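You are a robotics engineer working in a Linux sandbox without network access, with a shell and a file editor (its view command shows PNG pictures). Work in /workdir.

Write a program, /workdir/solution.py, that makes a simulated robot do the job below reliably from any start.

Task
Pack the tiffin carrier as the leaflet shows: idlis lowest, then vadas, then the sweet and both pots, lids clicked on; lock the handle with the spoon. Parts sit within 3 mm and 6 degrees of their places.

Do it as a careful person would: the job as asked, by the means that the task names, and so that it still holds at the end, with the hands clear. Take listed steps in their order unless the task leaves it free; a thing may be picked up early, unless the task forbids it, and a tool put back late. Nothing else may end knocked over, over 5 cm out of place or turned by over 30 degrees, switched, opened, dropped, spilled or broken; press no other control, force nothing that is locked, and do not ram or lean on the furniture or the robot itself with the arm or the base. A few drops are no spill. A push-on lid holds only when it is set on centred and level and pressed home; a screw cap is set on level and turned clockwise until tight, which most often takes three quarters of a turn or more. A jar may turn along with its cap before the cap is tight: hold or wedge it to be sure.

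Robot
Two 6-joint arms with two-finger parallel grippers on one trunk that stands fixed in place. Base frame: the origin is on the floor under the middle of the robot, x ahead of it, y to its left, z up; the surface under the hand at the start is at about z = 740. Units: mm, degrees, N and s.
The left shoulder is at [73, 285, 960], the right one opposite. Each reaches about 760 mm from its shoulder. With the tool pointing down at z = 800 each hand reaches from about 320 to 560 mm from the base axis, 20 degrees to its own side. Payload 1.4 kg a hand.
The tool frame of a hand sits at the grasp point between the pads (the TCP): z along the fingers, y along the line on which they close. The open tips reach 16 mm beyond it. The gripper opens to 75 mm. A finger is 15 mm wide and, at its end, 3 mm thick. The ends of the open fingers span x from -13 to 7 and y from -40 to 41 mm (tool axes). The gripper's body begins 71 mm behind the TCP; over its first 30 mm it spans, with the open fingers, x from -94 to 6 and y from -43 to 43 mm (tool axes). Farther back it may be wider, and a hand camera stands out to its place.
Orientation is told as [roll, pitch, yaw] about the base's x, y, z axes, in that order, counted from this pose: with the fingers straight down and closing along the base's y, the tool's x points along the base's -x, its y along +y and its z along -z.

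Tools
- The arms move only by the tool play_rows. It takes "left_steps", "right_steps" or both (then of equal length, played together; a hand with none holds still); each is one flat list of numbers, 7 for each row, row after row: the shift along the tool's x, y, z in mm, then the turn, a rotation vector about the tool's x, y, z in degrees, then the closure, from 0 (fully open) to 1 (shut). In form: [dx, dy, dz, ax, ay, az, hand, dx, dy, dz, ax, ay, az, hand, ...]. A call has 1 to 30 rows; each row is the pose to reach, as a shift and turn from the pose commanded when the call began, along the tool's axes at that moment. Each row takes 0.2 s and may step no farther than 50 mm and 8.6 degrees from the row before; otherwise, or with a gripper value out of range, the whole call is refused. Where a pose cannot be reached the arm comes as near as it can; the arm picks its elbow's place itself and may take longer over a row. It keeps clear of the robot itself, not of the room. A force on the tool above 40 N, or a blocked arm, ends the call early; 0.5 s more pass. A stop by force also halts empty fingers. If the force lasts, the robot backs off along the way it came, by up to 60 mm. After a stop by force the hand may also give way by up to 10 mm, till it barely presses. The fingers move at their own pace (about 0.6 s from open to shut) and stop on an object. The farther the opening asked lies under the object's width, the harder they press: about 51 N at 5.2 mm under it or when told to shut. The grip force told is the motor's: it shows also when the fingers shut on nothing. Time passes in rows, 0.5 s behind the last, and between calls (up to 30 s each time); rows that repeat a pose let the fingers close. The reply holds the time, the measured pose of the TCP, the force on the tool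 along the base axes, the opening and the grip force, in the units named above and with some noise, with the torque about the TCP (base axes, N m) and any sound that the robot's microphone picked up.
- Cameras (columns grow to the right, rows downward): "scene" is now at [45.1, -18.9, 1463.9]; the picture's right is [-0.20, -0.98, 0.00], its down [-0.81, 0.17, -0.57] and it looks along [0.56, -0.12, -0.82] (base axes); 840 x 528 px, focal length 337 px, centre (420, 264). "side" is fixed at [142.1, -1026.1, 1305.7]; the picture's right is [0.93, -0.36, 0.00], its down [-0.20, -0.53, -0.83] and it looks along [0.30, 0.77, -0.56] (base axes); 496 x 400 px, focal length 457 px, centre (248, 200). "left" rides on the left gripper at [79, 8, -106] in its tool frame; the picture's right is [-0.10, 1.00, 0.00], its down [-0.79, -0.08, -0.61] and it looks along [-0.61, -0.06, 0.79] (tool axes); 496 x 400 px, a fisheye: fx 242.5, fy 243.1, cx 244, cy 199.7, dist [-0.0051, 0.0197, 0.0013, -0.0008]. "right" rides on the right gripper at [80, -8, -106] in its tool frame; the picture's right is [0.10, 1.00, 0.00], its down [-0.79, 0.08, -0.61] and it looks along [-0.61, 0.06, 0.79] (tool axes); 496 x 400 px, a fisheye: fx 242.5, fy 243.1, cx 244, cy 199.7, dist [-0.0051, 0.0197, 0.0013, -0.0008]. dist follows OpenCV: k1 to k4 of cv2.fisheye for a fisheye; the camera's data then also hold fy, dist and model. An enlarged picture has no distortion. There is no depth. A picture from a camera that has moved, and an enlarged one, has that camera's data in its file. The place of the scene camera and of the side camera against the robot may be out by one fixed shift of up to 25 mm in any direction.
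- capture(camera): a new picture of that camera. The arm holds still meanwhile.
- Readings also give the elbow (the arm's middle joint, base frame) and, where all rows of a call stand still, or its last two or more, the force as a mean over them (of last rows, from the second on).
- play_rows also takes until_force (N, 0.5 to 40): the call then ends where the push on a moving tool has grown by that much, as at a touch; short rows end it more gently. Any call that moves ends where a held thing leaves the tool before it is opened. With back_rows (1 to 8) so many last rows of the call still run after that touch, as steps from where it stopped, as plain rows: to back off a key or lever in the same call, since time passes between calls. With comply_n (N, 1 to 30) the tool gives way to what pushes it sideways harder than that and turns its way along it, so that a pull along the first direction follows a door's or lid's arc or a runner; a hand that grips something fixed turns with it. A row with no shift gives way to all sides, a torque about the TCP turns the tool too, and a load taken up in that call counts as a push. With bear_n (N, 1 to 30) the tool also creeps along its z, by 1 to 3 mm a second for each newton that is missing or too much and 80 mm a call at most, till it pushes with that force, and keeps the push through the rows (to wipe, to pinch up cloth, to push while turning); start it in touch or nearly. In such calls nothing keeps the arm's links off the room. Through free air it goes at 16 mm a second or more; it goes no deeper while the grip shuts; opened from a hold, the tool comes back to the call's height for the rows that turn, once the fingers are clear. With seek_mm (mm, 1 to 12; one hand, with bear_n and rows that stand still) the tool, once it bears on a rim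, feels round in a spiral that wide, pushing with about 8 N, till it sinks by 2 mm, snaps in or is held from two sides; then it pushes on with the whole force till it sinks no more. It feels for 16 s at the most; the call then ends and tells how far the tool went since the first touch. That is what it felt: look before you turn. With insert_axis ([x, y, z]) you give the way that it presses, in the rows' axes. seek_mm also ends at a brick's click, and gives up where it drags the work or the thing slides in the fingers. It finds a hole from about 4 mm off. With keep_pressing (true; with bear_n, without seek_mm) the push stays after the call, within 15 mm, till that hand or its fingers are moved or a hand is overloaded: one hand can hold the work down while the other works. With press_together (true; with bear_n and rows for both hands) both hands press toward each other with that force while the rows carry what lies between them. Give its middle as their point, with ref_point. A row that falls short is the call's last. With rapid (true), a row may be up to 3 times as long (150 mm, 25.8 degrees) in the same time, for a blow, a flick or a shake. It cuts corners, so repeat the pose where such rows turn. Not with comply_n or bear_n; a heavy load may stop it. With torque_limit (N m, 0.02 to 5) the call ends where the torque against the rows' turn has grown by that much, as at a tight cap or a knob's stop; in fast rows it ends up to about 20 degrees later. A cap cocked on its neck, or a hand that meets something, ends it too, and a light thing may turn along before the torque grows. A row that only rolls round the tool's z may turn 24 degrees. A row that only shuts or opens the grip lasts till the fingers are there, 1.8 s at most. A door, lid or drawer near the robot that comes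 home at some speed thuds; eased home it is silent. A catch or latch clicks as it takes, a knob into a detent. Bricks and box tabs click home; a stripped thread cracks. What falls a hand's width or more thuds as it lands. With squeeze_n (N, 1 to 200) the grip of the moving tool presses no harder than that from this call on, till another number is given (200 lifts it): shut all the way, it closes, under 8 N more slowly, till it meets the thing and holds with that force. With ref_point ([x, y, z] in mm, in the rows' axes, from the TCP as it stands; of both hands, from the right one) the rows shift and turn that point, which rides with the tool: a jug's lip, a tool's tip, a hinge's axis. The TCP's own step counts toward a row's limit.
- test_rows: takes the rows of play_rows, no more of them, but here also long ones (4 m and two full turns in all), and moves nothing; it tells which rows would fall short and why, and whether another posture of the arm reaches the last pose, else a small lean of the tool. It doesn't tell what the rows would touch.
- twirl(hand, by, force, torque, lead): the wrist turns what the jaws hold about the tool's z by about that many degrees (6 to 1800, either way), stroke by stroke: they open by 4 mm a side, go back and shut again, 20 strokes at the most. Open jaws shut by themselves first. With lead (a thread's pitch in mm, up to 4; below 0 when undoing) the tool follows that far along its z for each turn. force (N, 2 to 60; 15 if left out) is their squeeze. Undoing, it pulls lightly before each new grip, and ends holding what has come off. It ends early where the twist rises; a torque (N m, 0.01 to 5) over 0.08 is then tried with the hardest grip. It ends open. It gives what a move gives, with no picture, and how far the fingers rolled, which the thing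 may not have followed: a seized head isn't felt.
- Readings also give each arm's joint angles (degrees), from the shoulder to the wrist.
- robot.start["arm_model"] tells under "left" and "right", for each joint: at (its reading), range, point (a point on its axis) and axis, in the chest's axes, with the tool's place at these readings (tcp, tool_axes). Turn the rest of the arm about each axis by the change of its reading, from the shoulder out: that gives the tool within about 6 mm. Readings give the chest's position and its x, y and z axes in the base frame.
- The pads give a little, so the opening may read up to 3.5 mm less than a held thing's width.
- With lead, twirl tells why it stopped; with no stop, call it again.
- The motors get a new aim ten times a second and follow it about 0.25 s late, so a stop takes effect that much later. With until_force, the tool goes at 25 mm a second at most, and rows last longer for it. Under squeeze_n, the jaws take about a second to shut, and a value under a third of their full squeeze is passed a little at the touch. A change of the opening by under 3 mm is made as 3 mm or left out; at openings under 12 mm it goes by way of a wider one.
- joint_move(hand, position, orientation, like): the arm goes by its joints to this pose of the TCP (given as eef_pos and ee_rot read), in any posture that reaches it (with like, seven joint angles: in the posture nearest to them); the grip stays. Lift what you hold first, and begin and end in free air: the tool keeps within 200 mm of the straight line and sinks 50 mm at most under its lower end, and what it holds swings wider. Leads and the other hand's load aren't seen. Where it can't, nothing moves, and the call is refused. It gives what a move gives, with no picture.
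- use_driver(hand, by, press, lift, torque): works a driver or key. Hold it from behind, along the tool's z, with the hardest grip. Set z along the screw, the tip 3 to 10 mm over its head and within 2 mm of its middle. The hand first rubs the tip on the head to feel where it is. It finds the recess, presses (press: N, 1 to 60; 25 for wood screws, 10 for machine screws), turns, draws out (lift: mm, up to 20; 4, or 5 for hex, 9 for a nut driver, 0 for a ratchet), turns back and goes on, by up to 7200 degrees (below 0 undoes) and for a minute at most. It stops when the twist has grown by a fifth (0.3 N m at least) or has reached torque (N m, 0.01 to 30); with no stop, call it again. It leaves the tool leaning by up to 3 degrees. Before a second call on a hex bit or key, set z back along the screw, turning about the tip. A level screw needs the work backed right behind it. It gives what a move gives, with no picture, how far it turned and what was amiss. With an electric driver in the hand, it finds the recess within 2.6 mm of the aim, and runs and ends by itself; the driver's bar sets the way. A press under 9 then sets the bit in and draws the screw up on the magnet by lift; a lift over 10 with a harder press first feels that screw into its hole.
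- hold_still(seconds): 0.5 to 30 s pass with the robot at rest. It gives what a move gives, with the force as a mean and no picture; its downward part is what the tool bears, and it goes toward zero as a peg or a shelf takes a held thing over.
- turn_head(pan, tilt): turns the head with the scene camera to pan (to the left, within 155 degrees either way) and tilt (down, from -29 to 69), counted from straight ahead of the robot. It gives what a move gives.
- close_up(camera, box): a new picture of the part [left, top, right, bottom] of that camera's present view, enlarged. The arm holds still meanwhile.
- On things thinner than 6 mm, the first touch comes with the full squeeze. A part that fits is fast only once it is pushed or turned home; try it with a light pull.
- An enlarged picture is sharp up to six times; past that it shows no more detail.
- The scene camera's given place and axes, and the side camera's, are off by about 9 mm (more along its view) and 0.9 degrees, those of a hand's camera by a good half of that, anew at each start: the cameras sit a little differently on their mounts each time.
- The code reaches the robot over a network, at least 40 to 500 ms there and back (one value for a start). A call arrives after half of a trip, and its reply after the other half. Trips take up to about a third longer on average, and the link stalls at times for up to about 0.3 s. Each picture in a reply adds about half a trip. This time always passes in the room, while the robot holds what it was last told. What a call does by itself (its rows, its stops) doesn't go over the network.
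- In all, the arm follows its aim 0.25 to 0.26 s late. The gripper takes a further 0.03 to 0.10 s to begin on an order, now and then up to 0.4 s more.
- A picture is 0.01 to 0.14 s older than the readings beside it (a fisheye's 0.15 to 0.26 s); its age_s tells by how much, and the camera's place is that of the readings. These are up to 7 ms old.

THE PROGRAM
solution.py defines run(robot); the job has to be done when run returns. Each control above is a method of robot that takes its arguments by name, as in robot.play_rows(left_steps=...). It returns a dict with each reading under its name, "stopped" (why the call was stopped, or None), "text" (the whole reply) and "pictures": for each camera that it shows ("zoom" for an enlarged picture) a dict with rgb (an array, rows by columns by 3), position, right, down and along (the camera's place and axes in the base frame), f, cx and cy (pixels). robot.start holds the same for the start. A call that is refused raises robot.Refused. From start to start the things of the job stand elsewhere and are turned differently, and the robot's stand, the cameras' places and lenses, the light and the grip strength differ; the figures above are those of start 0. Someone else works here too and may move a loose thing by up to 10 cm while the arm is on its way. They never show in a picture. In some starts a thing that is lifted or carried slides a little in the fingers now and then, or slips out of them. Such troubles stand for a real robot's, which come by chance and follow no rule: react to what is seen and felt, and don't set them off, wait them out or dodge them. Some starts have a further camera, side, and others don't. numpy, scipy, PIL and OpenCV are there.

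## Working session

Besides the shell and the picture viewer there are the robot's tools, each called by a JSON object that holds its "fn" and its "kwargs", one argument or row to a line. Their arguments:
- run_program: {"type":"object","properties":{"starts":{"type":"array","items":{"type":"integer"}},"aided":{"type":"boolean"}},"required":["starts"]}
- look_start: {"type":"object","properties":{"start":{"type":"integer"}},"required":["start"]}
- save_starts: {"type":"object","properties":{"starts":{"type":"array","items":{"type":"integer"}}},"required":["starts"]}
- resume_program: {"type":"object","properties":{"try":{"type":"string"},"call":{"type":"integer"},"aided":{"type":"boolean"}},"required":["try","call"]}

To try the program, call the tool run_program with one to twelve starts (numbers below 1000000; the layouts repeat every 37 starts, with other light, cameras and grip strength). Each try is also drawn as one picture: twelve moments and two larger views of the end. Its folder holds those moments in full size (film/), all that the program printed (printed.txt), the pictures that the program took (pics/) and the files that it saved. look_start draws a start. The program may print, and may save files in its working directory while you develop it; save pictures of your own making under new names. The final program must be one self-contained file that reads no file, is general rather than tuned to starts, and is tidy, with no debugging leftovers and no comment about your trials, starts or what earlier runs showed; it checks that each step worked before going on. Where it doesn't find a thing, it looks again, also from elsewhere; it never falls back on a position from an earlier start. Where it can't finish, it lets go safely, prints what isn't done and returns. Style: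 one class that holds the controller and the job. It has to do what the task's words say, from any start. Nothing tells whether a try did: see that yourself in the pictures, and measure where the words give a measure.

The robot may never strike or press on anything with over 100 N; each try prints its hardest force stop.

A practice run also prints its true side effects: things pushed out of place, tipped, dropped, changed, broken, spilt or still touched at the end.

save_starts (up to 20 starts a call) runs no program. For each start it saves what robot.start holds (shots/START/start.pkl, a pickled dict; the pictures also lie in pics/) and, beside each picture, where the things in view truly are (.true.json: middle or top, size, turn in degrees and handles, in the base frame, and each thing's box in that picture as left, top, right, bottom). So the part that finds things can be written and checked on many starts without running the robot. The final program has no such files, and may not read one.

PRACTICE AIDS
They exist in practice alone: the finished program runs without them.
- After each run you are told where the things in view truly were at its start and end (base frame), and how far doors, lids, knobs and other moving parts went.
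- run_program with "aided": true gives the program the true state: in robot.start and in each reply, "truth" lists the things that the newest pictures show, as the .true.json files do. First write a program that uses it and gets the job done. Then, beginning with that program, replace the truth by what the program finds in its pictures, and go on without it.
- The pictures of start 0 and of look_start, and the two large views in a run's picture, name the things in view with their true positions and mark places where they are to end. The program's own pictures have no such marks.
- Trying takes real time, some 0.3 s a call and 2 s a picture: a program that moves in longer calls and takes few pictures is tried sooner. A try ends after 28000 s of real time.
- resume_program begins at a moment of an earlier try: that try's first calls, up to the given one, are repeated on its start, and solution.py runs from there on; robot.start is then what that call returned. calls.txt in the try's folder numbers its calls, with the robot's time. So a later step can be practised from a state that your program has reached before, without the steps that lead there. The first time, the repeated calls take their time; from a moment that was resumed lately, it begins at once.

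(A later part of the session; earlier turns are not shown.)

View /tmp/m.png

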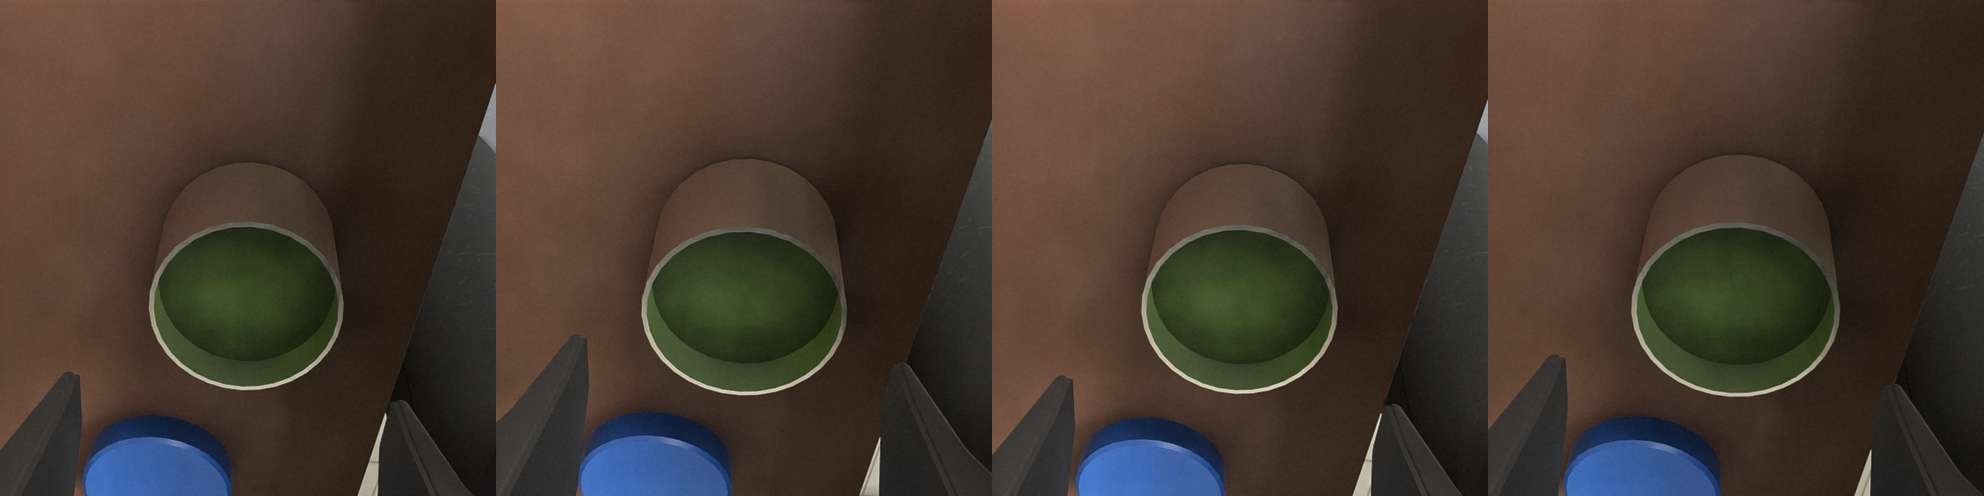

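```bash
cd /workdir && cat src/h_look.py; grep -h "slipped out" runs/*/log.txt | grep -o "the [a-z]* slipped" | sort | uniq -c
```

```text
    # ------------------------------------------------------------ looking

    def picture(self, camera, centre=None, half=0.0):
        """A picture for which the camera stood still."""
        for _ in range(3):
            lens = self.snapshot(camera, centre, half)
            if camera not in HANDS or np.abs(to_vector(inverse(camera_pose(lens)) @ self.reading(camera) @ self.mounts[camera])
                                             / [4, 4, 4, 0.45, 0.45, 0.45]).max() < 1:
                break
            self.note("moving", camera)
            self.send(camera, [self.command[camera]] * 2, {})
        return smoothed(lens)

    def snapshot(self, camera, centre, half):
        """A whole picture, or one enlarged to half millimetres round a point."""
        if centre is None:
            return self.robot.capture(camera=camera)["pictures"][camera]
        whole, point = self.lenses[camera], moved(inverse(self.cameras[camera].pose), centre)
        size = np.array(whole["rgb"].shape[1::-1], float)
        reach = np.clip(half * whole["f"] / np.linalg.norm(point), size[1] / 12, 0.36 * size[1])
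        reach = reach * np.array([size[0] / size[1] if camera == "scene" else 1, 1])
        middle = np.clip(project(whole, point)[0], reach + 1, size - reach - 1)
        return self.robot.close_up(camera=camera, box=np.r_[middle - reach, middle + reach].tolist())["pictures"]["zoom"]

    def screens(self, camera):
        """The solids that can hide things, in a camera's axes."""
        into = inverse(self.cameras[camera].pose)
        planes = [moved_planes(into @ arm.pose, gripper_planes(arm.gap)) for arm in self.arms.values()]
        planes += [moved_planes(into @ thing.pose, thing.shape.planes) for thing in self.things
                   if thing not in self.disregarded and np.linalg.norm(thing.position - self.cameras[camera].position) < (
                       2000 if camera == "scene" else 520)]
        return np.concatenate(planes)

    def measure(self, camera, lens, body, shape, screens, least=0.42):
        """Matches one shape in a picture and takes in the result, if it is convincing.

        Where a thing fits poorly, tries whether it has been nudged or has slid in the fingers.
        """
        eye = self.cameras[camera]

        def attempt():
            fit = match(lens, shape, inverse(eye.pose) @ body.pose, self.world.spread(body, eye), screens)
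            return fit if fit and fit.line.share > 0.22 and fit.score > least and fit.surprise < 36 else None

        best = attempt()
        if body.kind and (best is None or best.score < 0.62 or best.surprise > 14):
            known, held = self.world.covariance.copy(), body in self.held.values()
            slide = 2.5 if body.parent in self.tins else 6
            self.world.loosen(self.frame if body in self.tins else body,
                              [3, 3, 6, 4, 4, 5] if held else [slide, slide, 0.2, 0.1, 0.1, 5])
            wider = attempt()
            if (wider and wider.line.share > 0.6 * held
                    and wider.score > (max(best.score + 0.08 * (best.surprise < 14), 0.5) if best else 0.55)):
                best = wider
            else:
                self.world.covariance = known
        if best:
            self.world.update(body, eye, best.change, best.information)
        return best

    def look(self, camera, things, centre=None, half=0.0, least=0.42):
        """Takes a picture and measures these things in it, in turn; returns those that were found."""
        lens, screens = self.picture(camera, centre, half), self.screens(camera)
        return [thing for thing in things if self.measure(camera, lens, thing, thing.shape, screens, least)]

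    def look_at(self, camera, thing, least=0.42):
        """Looks closely at one thing; returns whether it is there."""
        middle = moved(thing.pose, 0.5 * thing.shape.height * UP)
        doubt = np.sqrt(np.trace(self.world.spread(thing, self.cameras[camera])[:3, :3]))
        half = np.hypot(thing.shape.radius, 0.5 * thing.shape.height) + 22 + 2 * doubt
        lens, screens = self.picture(camera, middle, half), self.screens(camera)
        if not self.measure(camera, lens, thing, thing.shape, screens, least):
            return False
        if thing.shape.spun and thing.parent is None:
            yaw, gain = best_turn(lens, thing.shape, inverse(self.cameras[camera].pose) @ thing.pose)
            if abs(yaw) > 5 and gain > 0.06:
                self.world.rename(thing, pose(yaw=yaw))
                self.world.loosen(thing, [2, 2, 0, 0, 0, 3])
                self.measure(camera, lens, thing, thing.shape, screens)
        return True

    def loose(self, *kinds):
        """The things of these kinds that are not yet packed."""
        return [thing for thing in self.things if thing.kind in kinds and thing.parent is None]

    def rest_on(self, thing, support, height, within=0.3):
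        """Takes in that a thing stands level at this height on the table (None) or on another thing."""
        local = thing.pose if support is None else inverse(support.pose) @ thing.pose
        self.world.constrain(thing, support, pose(np.r_[local[:2, 3], height], yaw=heading(local[:, 0])),
                             [self.FREE, self.FREE, within, within / 2, within / 2, self.FREE])

    def turn_head(self, pan, tilt):
        self.take_in(self.robot.turn_head(pan=pan, tilt=tilt))
        self.lenses["scene"] = self.picture("scene")
        self.world.put(self.cameras["scene"], camera_pose(self.lenses["scene"]), [14, 14, 14, 0.8, 0.8, 0.8])

    def sightings(self, kinds, camera):
        """Finds things of these kinds on the table, each place once, the surest first; mislaid ones may have toppled."""
        eye, zooms, trials = self.cameras[camera].pose, [], []
        view = PlanView(self.picture(camera), eye)
        self.view = self.view if camera in HANDS else view
        space = view.space([thing for thing in self.loose(*SHAPES) if thing.kind not in kinds and thing.kind != "tray"], False)
        toppled = [(kind, shape) for kind, shape in TOPPLED.items() if kind in kinds and kind in self.mislaid]
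        for kind, shape in [(kind, SHAPES[kind]) for kind in kinds] + toppled:
            barred = [(self.frame.position, 75) for _ in self.tins[:1]] + [(place, 22) for place in self.refuted.get(kind, ())]
            count = shape.count + 3 * (kind in ("handle", "spoon")) + 4 * (kind in self.mislaid)
            for score, T in view.candidates(shape.mark, max(count, 5 * (kind in ("tin", "lid", "frame")))):
                if not shape.grips:
                    trials.append((2 + score, kind, shape, T, None))
                    continue
                if (shape.righting is not None and space(T[:3, 3])[0] < 2) or any(
                        np.linalg.norm((T[:3, 3] - centre)[:2]) < radius for centre, radius in barred):
                    continue
                T = raised(T, {"spoon": 11, "idli": 4, "vada": 4}.get(kind, 0))
                middle = moved(T, shape.mark.height * UP)
                zoom = next((lens for at, lens in zooms if np.linalg.norm(project(lens, moved(inverse(eye), middle))
                                                                        - at) < 120), None)
                if zoom is None:
                    zoom = self.picture(camera, middle, shape.radius + 60 if camera in HANDS else 200)
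                    zooms.append((project(zoom, moved(inverse(eye), middle)), zoom))
                fit, T = max((recognise(zoom, eye, shape, T @ pose(yaw=yaw)) for yaw in shape.mark.guesses), key=lambda tried: tried[0])
                self.note("sighting", kind, shape.righting is not None, fit, score, T[:3, 3], heading(T[:, 0]))
                if fit > max(0.4, shape.mark.least - score):
                    trials.append((fit + 0.3 * score, kind, shape, T, zoom))
        found = []
        for _, kind, shape, T, zoom in sorted(trials, key=lambda trial: -trial[0]):
            room = SHAPES[kind].count - sum(thing.kind == kind and thing.parent is not None for thing in self.things)
            sight = unit(T[:3, 3] + shape.mark.height * UP - eye[:3, 3])
            if sum(kind == other.kind for other in found) < room and all(
                    np.linalg.norm(sight - other.sight) > 0.025 or not (zoom and other.zoom) for other in found):
                found.append(SimpleNamespace(kind=kind, shape=shape, pose=T, zoom=zoom, sight=sight))
        return found

    def survey(self, kinds, camera="scene"):
        """Brings the list of things up to date with one camera; returns the things it saw."""
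        for hand in () if camera in HANDS else HANDS:
            self.park(hand)
        eye, seen = self.cameras[camera], []
        sightings = self.sightings(kinds, camera)
        apart = lambda thing, found: np.linalg.norm((thing.position - found.pose[:3, 3])[:2])
        for found in sorted(sightings, key=lambda found: min((apart(t, found) for t in self.loose(found.kind)), default=0)):
            known = [thing for thing in self.loose(found.kind) if thing not in seen]
            thing = min(known, key=lambda thing: apart(thing, found), default=None)
            if thing is None:
                thing = self.world.add(Body(found.pose, kind=found.kind), np.ones(6))
                self.things.append(thing)
            seen.append(thing)
            if known and found.zoom is None:
                continue
            thing.shape = found.shape if thing.kind in TOPPLED else thing.shape
            self.world.put(thing, inverse(eye.pose) @ found.pose, [8, 8, 8, 2, 2, 3], eye)
            self.world.attach(thing, None)
            self.stand(thing)
            if found.zoom is not None:
                self.measure(camera, found.zoom, thing, thing.shape, ())
        return seen

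    def stand(self, thing):
        """Takes in at what height a loose thing stands: on the table, on the tray or on the spoon's rest."""
        height = 0.0
        for below in self.loose("tray", "rest"):
            local = moved(inverse(below.pose), thing.position)
            if below is not thing and (np.abs(local[:2]) < below.shape.footprint[:, :2].max(0)).all():
                height = {"tray": 4.0, "rest": 11.0}[below.kind]
        if thing.kind == "spoon" and not self.loose("rest"):
            height = 11.0
        self.rest_on(thing, None, TABLE + height, 0.6 if height else 0.25)

    def find_all(self):
        """Finds every thing of the job, from other places of the head if need be."""
        kinds = sorted((kind for kind, shape in SHAPES.items() if shape.count), key=lambda kind: bool(SHAPES[kind].grips))
        for pan, tilt in self.HEAD_POSES:
            self.turn_head(pan, tilt)
            self.survey(kinds)
            missing = [kind for kind in kinds if len(self.loose(kind)) < SHAPES[kind].count]
            if not missing:
                self.frame = self.loose("frame")[0]
                rest = self.world.add(Body(self.loose("spoon")[0].pose @ pose((17, 0, -11)), kind="rest"), np.zeros(6))
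                self.things.append(rest)
                return
        raise Trouble("did not find: " + ", ".join(missing))

    def find_again(self, thing):
        """Looks for a thing with the head, then with the hands: behind the carrier, and where it last was."""
        alike = ("tin", "lid") if self.tins else ("tin", "lid", "frame")
        kinds, last = alike if thing.kind in alike else (thing.kind,), np.r_[thing.position[:2], TABLE]
        self.mislaid.add(thing.kind)
        for attempt, (pan, tilt) in enumerate(self.HEAD_POSES):
            if attempt:
                self.turn_head(pan, tilt)
            if thing in self.survey(kinds):
                return
        hidden = self.frame.position + 115 * along(heading(self.frame.position - self.cameras["scene"].position))
        for centre in (hidden, last) if self.tins else (last,):
            for hand in self.nearer_first(centre):
                azimuth = heading(centre - SHOULDER[hand]) - 15 * np.sign(SHOULDER[hand][1])
                ways = [aimed(azimuth + swing, tilt)[:, 2] for swing, tilt in product((-10, 10), (12, 24, 36))]
                with suppress(Trouble):
                    self.make_way(hand)
                    self.travel(hand, self.viewpoint(hand, centre, ways, (280, 340, 400)))
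                    if thing in self.survey(kinds, hand):
                        return
        self.refuted.clear()
        raise Trouble(f"lost the {thing.kind}")

    @staticmethod
    def nearer_first(point):
        return sorted(HANDS, key=lambda hand: np.linalg.norm(point - SHOULDER[hand]))

    def find_mouth(self, pot):
        """Looks along a lying pot, and counts its x toward the end that shows the chutney."""
        hand, axis, middle = self.nearer_first(pot.position)[0], heading(pot.pose[:, 0]), pot.position + 21 * UP
        ways = [aimed(axis + back + swing, tilt)[:, 2] for back, swing, tilt in product((0, 180), (-35, 0, 35), (40, 52))]
        ways = [way for way in ways if np.linalg.norm((middle - 130 * way - self.frame.position)[:2]) > 85]
        self.make_way(hand)
        self.travel(hand, self.viewpoint(hand, middle, ways, (180, 230)))
        if not self.sure_of(hand, pot):
            return False
        lens, T = self.picture(hand, middle, 45), inverse(self.cameras[hand].pose) @ pot.pose
        end = np.sign(inverse(T)[0, 3])
        pixels = project(lens, moved(T, circle(6, 0, 12)[:, ::-1] + [14 * end, 0, 25]))
        red, green, blue = np.median(sample(lens["image"], pixels[None])[0], axis=0) + 3
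        self.note("mouth", end, green ** 2 / red / blue, np.array([red, green, blue]))
        if (green ** 2 > 1.7 * red * blue) != (end > 0):
            self.world.rename(pot, pose(yaw=180))
        return True

    def find_stack(self):
        """Finds the frame with its tins again, should it have been moved."""
        for hand in HANDS:
            self.park(hand)
        top = ([self.tins[-1]] + [thing for thing in self.things if thing.kind == "lid" and thing.parent])[-1]
        for doubt in (0, 35):
            self.world.loosen(self.frame, [doubt, doubt, 0, 0, 0, 0])
            if self.look_at("scene", top) and self.look_at("scene", self.frame):
                return
        raise Trouble("lost the carrier")

    def viewpoint(self, hand, centre, ways, distances, avoid=np.zeros((0, 3))):
        """The tool pose with most room from which the camera sees a point along one of these ways."""
        points, mount, options = np.vstack([self.obstacles(hand), avoid]), self.cameras[hand].local, []
        azimuth = heading(centre - SHOULDER[hand])
        for way, distance, off_axis, yaw in product(ways, distances, (6, 18), range(-90, 91, 15)):
            sight, across = turn(1, -off_axis) @ UP, along(azimuth + yaw + 90)
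            R = Rotation.align_vectors([unit(way), across], [sight, (0, 1, 0)], [np.inf, 1])[0].as_matrix()
            T = pose(centre - distance * unit(way) - R @ mount[:3, 3], R)
            options.append((0.03 * abs(yaw) + 0.02 * distance + 0.01 * strayed(self.arms[hand].pose, T), T))
        best, best_value = None, -np.inf
        for cost, T in sorted(options, key=lambda option: option[0]):
            room = min(self.clearance(hand, T, self.arms[hand].gap, points), 25) if 25 - cost > best_value else 0
            if room > 8 and room - cost > best_value:
                best, best_value = T, room - cost
        if best is None:
            raise Trouble(f"no place for the {hand} camera to look from")
        return best

    def calibrate(self, hand):
        """Learns how the camera sits on the hand and how far the joints are off their readings."""
        arm, inward = self.arms[hand], -20 if hand == "left" else 10
        self.make_way(hand)
        for i, (swing, yaw, tilt, side) in enumerate(((0, 0, 12, 0), (0, 55, 24, 0), (0, -55, 24, 0), (10, 0, 30, 20))):
            polar = [inward + swing, 340 + 2 * tilt, 35, yaw, tilt, side]
            self.travel(hand, shifted(from_polar(polar), SHOULDER[hand]))
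            if i < 3:
                self.set_gap(hand, (18, 45, 72)[i])
                lens = self.picture(hand, moved(arm.pose, [-8, 0, -5]), 30 + 0.8 * arm.gap)
                self.measure(hand, lens, arm, finger_outline(arm.gap), (), least=0.5)
            near = [thing for thing in self.things if thing.shape.grips
                    and np.linalg.norm(thing.position - self.cameras[hand].position) < 520]
            rank = {"tin": 0, "lid": 0, "cap": 1, "laddoo": 1, "frame": 1, "handle": 2}
            self.look(hand, sorted(near, key=lambda thing: rank.get(thing.kind, 3)))
      2 the cap slipped
      2 the handle slipped
     10 the idli slipped
      4 the laddoo slipped
      4 the lid slipped
      4 the pot slipped
      2 the spoon slipped
      2 the tin slipped
      2 the vada slipped
```

```bash
cd /workdir && cat src/d_match.py; grep -l "slipped out" runs/*/log.txt | while read f; do echo "$f: $(grep -h 'TROUBLE' $f | cut -c1-70 | tr '\n' '|' | cut -c1-300)"; done | tail -22
```

```text
# ---------------------------------------------------------------- matching outlines to pictures

def smoothed(picture):
    return dict(picture, image=cv2.GaussianBlur(picture["rgb"].astype(np.float32), (0, 0), 0.8))


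def outline_points(shape, eye, count):
    """Points on a shape's outline as seen from eye: places, tangents, outward ways, tones, weights."""
    edges = shape.edges
    facing = (unit(eye - edges[:, :3]) * edges[:, 9:12]).sum(1)
    rows = [edges[(facing > 0.1) | ~edges[:, 9:12].any(1)]]
    for corners, tone, weight in shape.bodies:
        rays = corners - eye
        sight = unit(rays.mean(0))
        across = unit(np.cross(sight, (0.3, 0.5, 0.1)))
        flat = np.c_[rays @ across, rays @ np.cross(sight, across)] / np.maximum(rays @ sight, 1)[:, None]
        ring = corners[cv2.convexHull((flat * 1000).astype(np.float32), returnPoints=False)[:, 0]]
        ends = np.roll(ring, -1, axis=0)
        outward = unit(np.cross(ends - ring, ring - eye))
        outward *= np.sign(((ring - corners.mean(0)) * outward).sum(1))[:, None]
        rows.append(np.c_[ring, ends, outward, np.tile(np.r_[0, 0, 0, tone, weight], (len(ring), 1))])
    rows = np.vstack(rows)
    if not len(rows):
        rows = edges
    ways = rows[:, 3:6] - rows[:, :3]
    lengths = np.linalg.norm(np.cross(ways, unit(rows[:, :3] - eye)), axis=1) * rows[:, 15] + 1e-6
    total = np.cumsum(lengths)
    at = (np.arange(count) + 0.5) / count * total[-1]
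    i = np.searchsorted(total, at)
    share = 1 - (total[i] - at) / lengths[i]
    return np.c_[rows[i, :3] + share[:, None] * ways[i], unit(ways[i]), rows[i, 6:9], rows[i, 12:]]


def hides(solids, points):
    """Which of the solids (an array of half-space sets) stands before which point, all in a camera's axes."""
    solids = np.reshape(solids, (-1, PLANES, 4)).astype(np.float32)
    slope = (solids[..., :3].reshape(-1, 3) @ points.T.astype(np.float32)).reshape(-1, PLANES, len(points)) + 1e-6
    cut = -solids[..., 3:] / slope
    enters, leaves = np.where(slope < 0, cut, 0).max(1), np.where(slope > 0, cut, 1).min(1)
    return np.minimum(leaves, 1 - 3 / np.linalg.norm(points, axis=1)) > enters


def outline_in_view(lens, shape, T, solids, count):
    """The visible outline of a shape at pose T in the camera's axes; solids are in these axes too."""
    rows = outline_points(shape, inverse(T)[:3, 3], count)
    points = moved(T, rows[:, :3])
    pixels = project(lens, points)
    height, width = lens["rgb"].shape[:2]
    seen = (pixels > 3).all(1) & (pixels < (width - 3, height - 3)).all(1) & (points[:, 2] > 15)
    if lens.get("model") == "fisheye":
        seen &= np.hypot(pixels[:, 0] - lens["cx"], pixels[:, 1] - lens["cy"]) < 1.08 * lens["f"]
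    seen &= ~hides(solids, points).any(0)
    rows, points, pixels = rows[seen], points[seen], pixels[seen]
    slopes = np.stack([project(lens, points + 0.01 * axis) - pixels for axis in T[:3, :3].T], 2) * 100
    tangents = unit(np.einsum("nij,nj->ni", slopes, rows[:, 3:6]))
    normals = tangents[:, ::-1] * [1, -1]
    normals *= np.where(np.einsum("ni,nij,nj->n", normals, slopes, rows[:, 6:9]) < 0, -1, 1)[:, None]
    motion = np.concatenate([slopes, np.cross(rows[:, None, :3], slopes) * DEG], 2)
    return SimpleNamespace(points=rows[:, :3], pixels=pixels, normals=normals, tangents=tangents,
                           tones=rows[:, 9:12], off_tone=shape.off_tone, motion=motion, share=len(rows) / count,
                           jacobian=np.einsum("ni,nij->nj", normals, motion),
                           scale=lens["f"] / np.linalg.norm(points, axis=1).mean() if len(rows) else 1.0)


def contrasts(fall, line, pick=slice(None)):
    """How much the colour falls off (fall is (n, m, 3)) as expected and in any way, each with its worth."""
    tones = line.tones[pick]
    return ((np.einsum("nmc,nc->nm", fall, tones), 1.0),
            (0.5 * np.linalg.norm(fall, axis=2), np.where(tones.any(1), line.off_tone, 1.0)[:, None]))


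def edge_candidates(image, line, reach, keep=4):
    """For each outline point the best edges along its normal: their offsets and strengths."""
    offsets = np.arange(-reach - 2, reach + 3.0)
    rays = line.pixels[:, None] + offsets[None, :, None] * line.normals[:, None]
    profile = sum(sample(image, rays + k * line.tangents[:, None]) for k in (-1.5, 0, 1.5)) / 3
    strength, fine = 0, 0
    for g, worth in contrasts(-np.gradient(profile, axis=1), line):
        before, here, after = g[:, 1:-3], g[:, 2:-2], g[:, 3:-1]
        peak = worth * ((here >= before) & (here > after) & (here > 0.8)) * here ** 2 / (here ** 2 + 12.0)
        shift = 0.5 * (after - before) / np.maximum(2 * here - before - after, 1e-6)
        strength, fine = np.maximum(peak, strength), np.where(peak > strength, offsets[2:-2] + shift, fine)
    best = np.argsort(-strength * (1.5 - np.abs(fine) / (reach + 1)), axis=1)[:, :keep]
    return np.take_along_axis(fine, best, 1), np.take_along_axis(strength, best, 1)


def likely_shifts(image, line, spread, keep):
    """Shifts of the whole outline in the picture, within three sigmas, where it fits best."""
    reach = 3 * np.sqrt(np.linalg.eigvalsh(spread)[-1])
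    step = max(1.5, reach / 16)
    steps = np.arange(-np.ceil(reach / step), np.ceil(reach / step) + 1) * step
    shifts = np.stack(np.meshgrid(steps, steps), 2).reshape(-1, 2)
    smooth = cv2.GaussianBlur(image, (0, 0), 0.4 * step)
    pick = slice(None, None, max(1, len(line.pixels) // 90))
    at, across = line.pixels[pick, None] + shifts, 0.6 * step * line.normals[pick, None]
    fall = sample(smooth, at - across) - sample(smooth, at + across)
    score = np.max([worth * g / (np.abs(g) + 12) for g, worth in contrasts(fall, line, pick)], axis=0).mean(0)
    score -= 0.006 * np.einsum("ni,ij,nj->n", shifts, np.linalg.inv(spread), shifts)
    grid = score.reshape(len(steps), -1)
    peaks = np.flatnonzero(grid == ndimage.maximum_filter(grid, 3))
    peaks = peaks[np.argsort(-score[peaks])][:keep]
    return shifts[peaks], step


def refine(lens, shape, T, prior, solids, change, width, count):
    """Fits a small change of the pose T to the edges, from a first guess that is good to width pixels.

    A seventh unknown lets the whole outline grow a little, as glare and shade make it do.
    """
    stiffness = np.linalg.inv(np.pad(prior, (0, 1)) + np.diag([0] * 6 + [shape.growth ** 2]))
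    change = np.r_[change, 0]
    for stage in range(3):
        line = outline_in_view(lens, shape, T @ from_vector(change), solids, count)
        if len(line.pixels) < 12:
            return None
        finest = max(0.7, 0.22 * line.scale)
        width = max(width, finest)
        offsets, strengths = edge_candidates(lens["image"], line, int(2.5 * width + 3))
        noise = (0.4 + 0.16 * line.scale) ** 2 * max(1, len(offsets) / 16)
        start, J = change * ([1] * 6 + [0]), np.c_[line.jacobian, np.full(len(offsets), line.scale)]
        for sigma in np.geomspace(width, finest if stage == 2 else max(finest, width / 2.5), 7):
            misses = offsets - (J @ (change - start))[:, None]
            odds = strengths * np.exp(-0.5 * (misses / sigma) ** 2)
            shares = odds / (odds.sum(1, keepdims=True) + 0.15)
            H = (J.T * shares.sum(1)) @ J / noise
            change = change + np.linalg.solve(H + stiffness, J.T @ (shares * misses).sum(1) / noise - stiffness @ change)
        width = sigma
    support = (strengths * np.exp(-0.5 * (misses / (1.5 * finest)) ** 2)).max(1)
    return SimpleNamespace(change=change[:6], score=support.mean(), line=line, support=support,
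                           information=H[:6, :6] - np.outer(H[6, :6], H[6, :6]) / (H[6, 6] + stiffness[6, 6]),
                           surprise=change @ stiffness @ change)


def glance(lens, shape, T):
    """How well a shape fits just as it is posed."""
    line = outline_in_view(lens, shape, T, (), 220)
    if len(line.pixels) < 12:
        return 0.0
    offsets, strengths = edge_candidates(lens["image"], line, int(3 * line.scale) + 2)
    return (strengths * np.exp(-0.5 * (offsets / (0.5 + line.scale)) ** 2)).max(1).mean()


def match(lens, shape, T, prior, solids, count=220):
    """The best fit of a shape near the pose T (camera's axes), given that pose's covariance."""
    if len(solids):
        outline = moved(T, outline_points(shape, inverse(T)[:3, 3], 60)[:, :3])
        solids = solids[hides(solids - [0, 0, 0, 6], outline).any(1)]
    line = outline_in_view(lens, shape, T, solids, count)
    if len(line.pixels) < 12:
        return None
    motion = line.motion.mean(0)
    spread = motion @ prior @ motion.T + 0.5 * np.eye(2)
    gain = prior @ motion.T @ np.linalg.inv(spread)
    rest = np.einsum("ni,ij,nj->n", line.jacobian, prior - gain @ motion @ prior, line.jacobian)
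    shifts, step = likely_shifts(lens["image"], line, spread, 3)
    width = min(np.sqrt(rest.mean() + 0.5 * step ** 2), 14)
    fits = [refine(lens, shape, T, prior, solids, gain @ shift, width, count) for shift in shifts]
    return max(filter(None, fits), key=lambda fit: fit.score - 0.006 * fit.surprise, default=None)
runs/023_start10/log.txt:    TROUBLE the tin does not go down the uprights @ _run_code/<module>/|   TROUBLE the laddoo slipped out of the fingers @ take/lift_clear/gli|   TROUBLE the tin is not where it was @ debug_run/attempt/cap_pot/set|   TROUBLE no free spot for the cap @ debug_run/attempt/recover/recove|   TROUBLE no fr
runs/026_start10/log.txt:    TROUBLE a pot's lid does not click on @ _run_code/<module>/run/debu|   TROUBLE the cap slipped out of the fingers @ lift_clear/glide/play/|   TROUBLE the cap is out of reach @ attempt/cap_pot/set_in/fetch/move|
runs/028_start6/log.txt:    TROUBLE the frame is not where it was @ debug_run/attempt/stack_tin|   TROUBLE the idli does not lie in the tin as it should @ <module>/ru|   TROUBLE the idli slipped out of the fingers @ reach/glide/play/send|   TROUBLE lost the carrier @ run/debug_run/attempt/recover/recover/fi|   TROUBLE lost 
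runs/032_start14/log.txt:    TROUBLE the frame is not where it was @ debug_run/attempt/stack_tin|   TROUBLE the lid slipped out of the fingers @ travel/travel/play/sen|   TROUBLE the spoon slipped out of the fingers @ travel/travel/play/s|
runs/032_start2/log.txt:    TROUBLE the idli slipped out of the fingers @ lift_clear/glide/play|
runs/033_start49/log.txt:    TROUBLE the pot slipped out of the fingers @ travel/travel/play/sen|
runs/033_start55/log.txt:    TROUBLE the idli slipped out of the fingers @ feel/glide/play/send/|   TROUBLE the idli slipped out of the fingers @ feel/glide/play/send/|   TROUBLE the frame is not where it was @ debug_run/attempt/put_lid/i|   TROUBLE no free spot for the lid @ run/debug_run/attempt/recover/re|   TROUBLE no fr
runs/036_start93/log.txt:    TROUBLE the handle slipped out of the fingers @ travel/travel/play/|   TROUBLE lost the handle @ debug_run/attempt/recover/recover/find_fa|   TROUBLE lost the handle @ debug_run/attempt/recover/recover/find_fa|   TROUBLE lost the handle @ debug_run/attempt/recover/recover/find_fa|   TROUBLE lost 
runs/039_start42/log.txt:    TROUBLE the idli slipped out of the fingers @ lift_clear/glide/play|   TROUBLE the laddoo slipped out of the fingers @ travel/travel/play/|   TROUBLE lost the laddoo @ debug_run/attempt/recover/recover/find_fa|   TROUBLE lost the laddoo @ debug_run/attempt/recover/recover/find_fa|   TROUBLE lost 
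runs/039_start43/log.txt:    TROUBLE the tin slipped out of the fingers @ travel/travel/play/sen|   TROUBLE the pot slipped out of the fingers @ travel/travel/play/sen|   TROUBLE lost the pot @ debug_run/attempt/recover/recover/find_falle|   TROUBLE lost the pot @ debug_run/attempt/recover/recover/find_falle|   TROUBLE lost 
runs/039_start46/log.txt:    TROUBLE the vada slipped out of the fingers @ travel/travel/play/se|   TROUBLE the lid slipped out of the fingers @ travel/travel/play/sen|   TROUBLE the spoon is out of reach @ debug_run/attempt/thread_spoon/|
```

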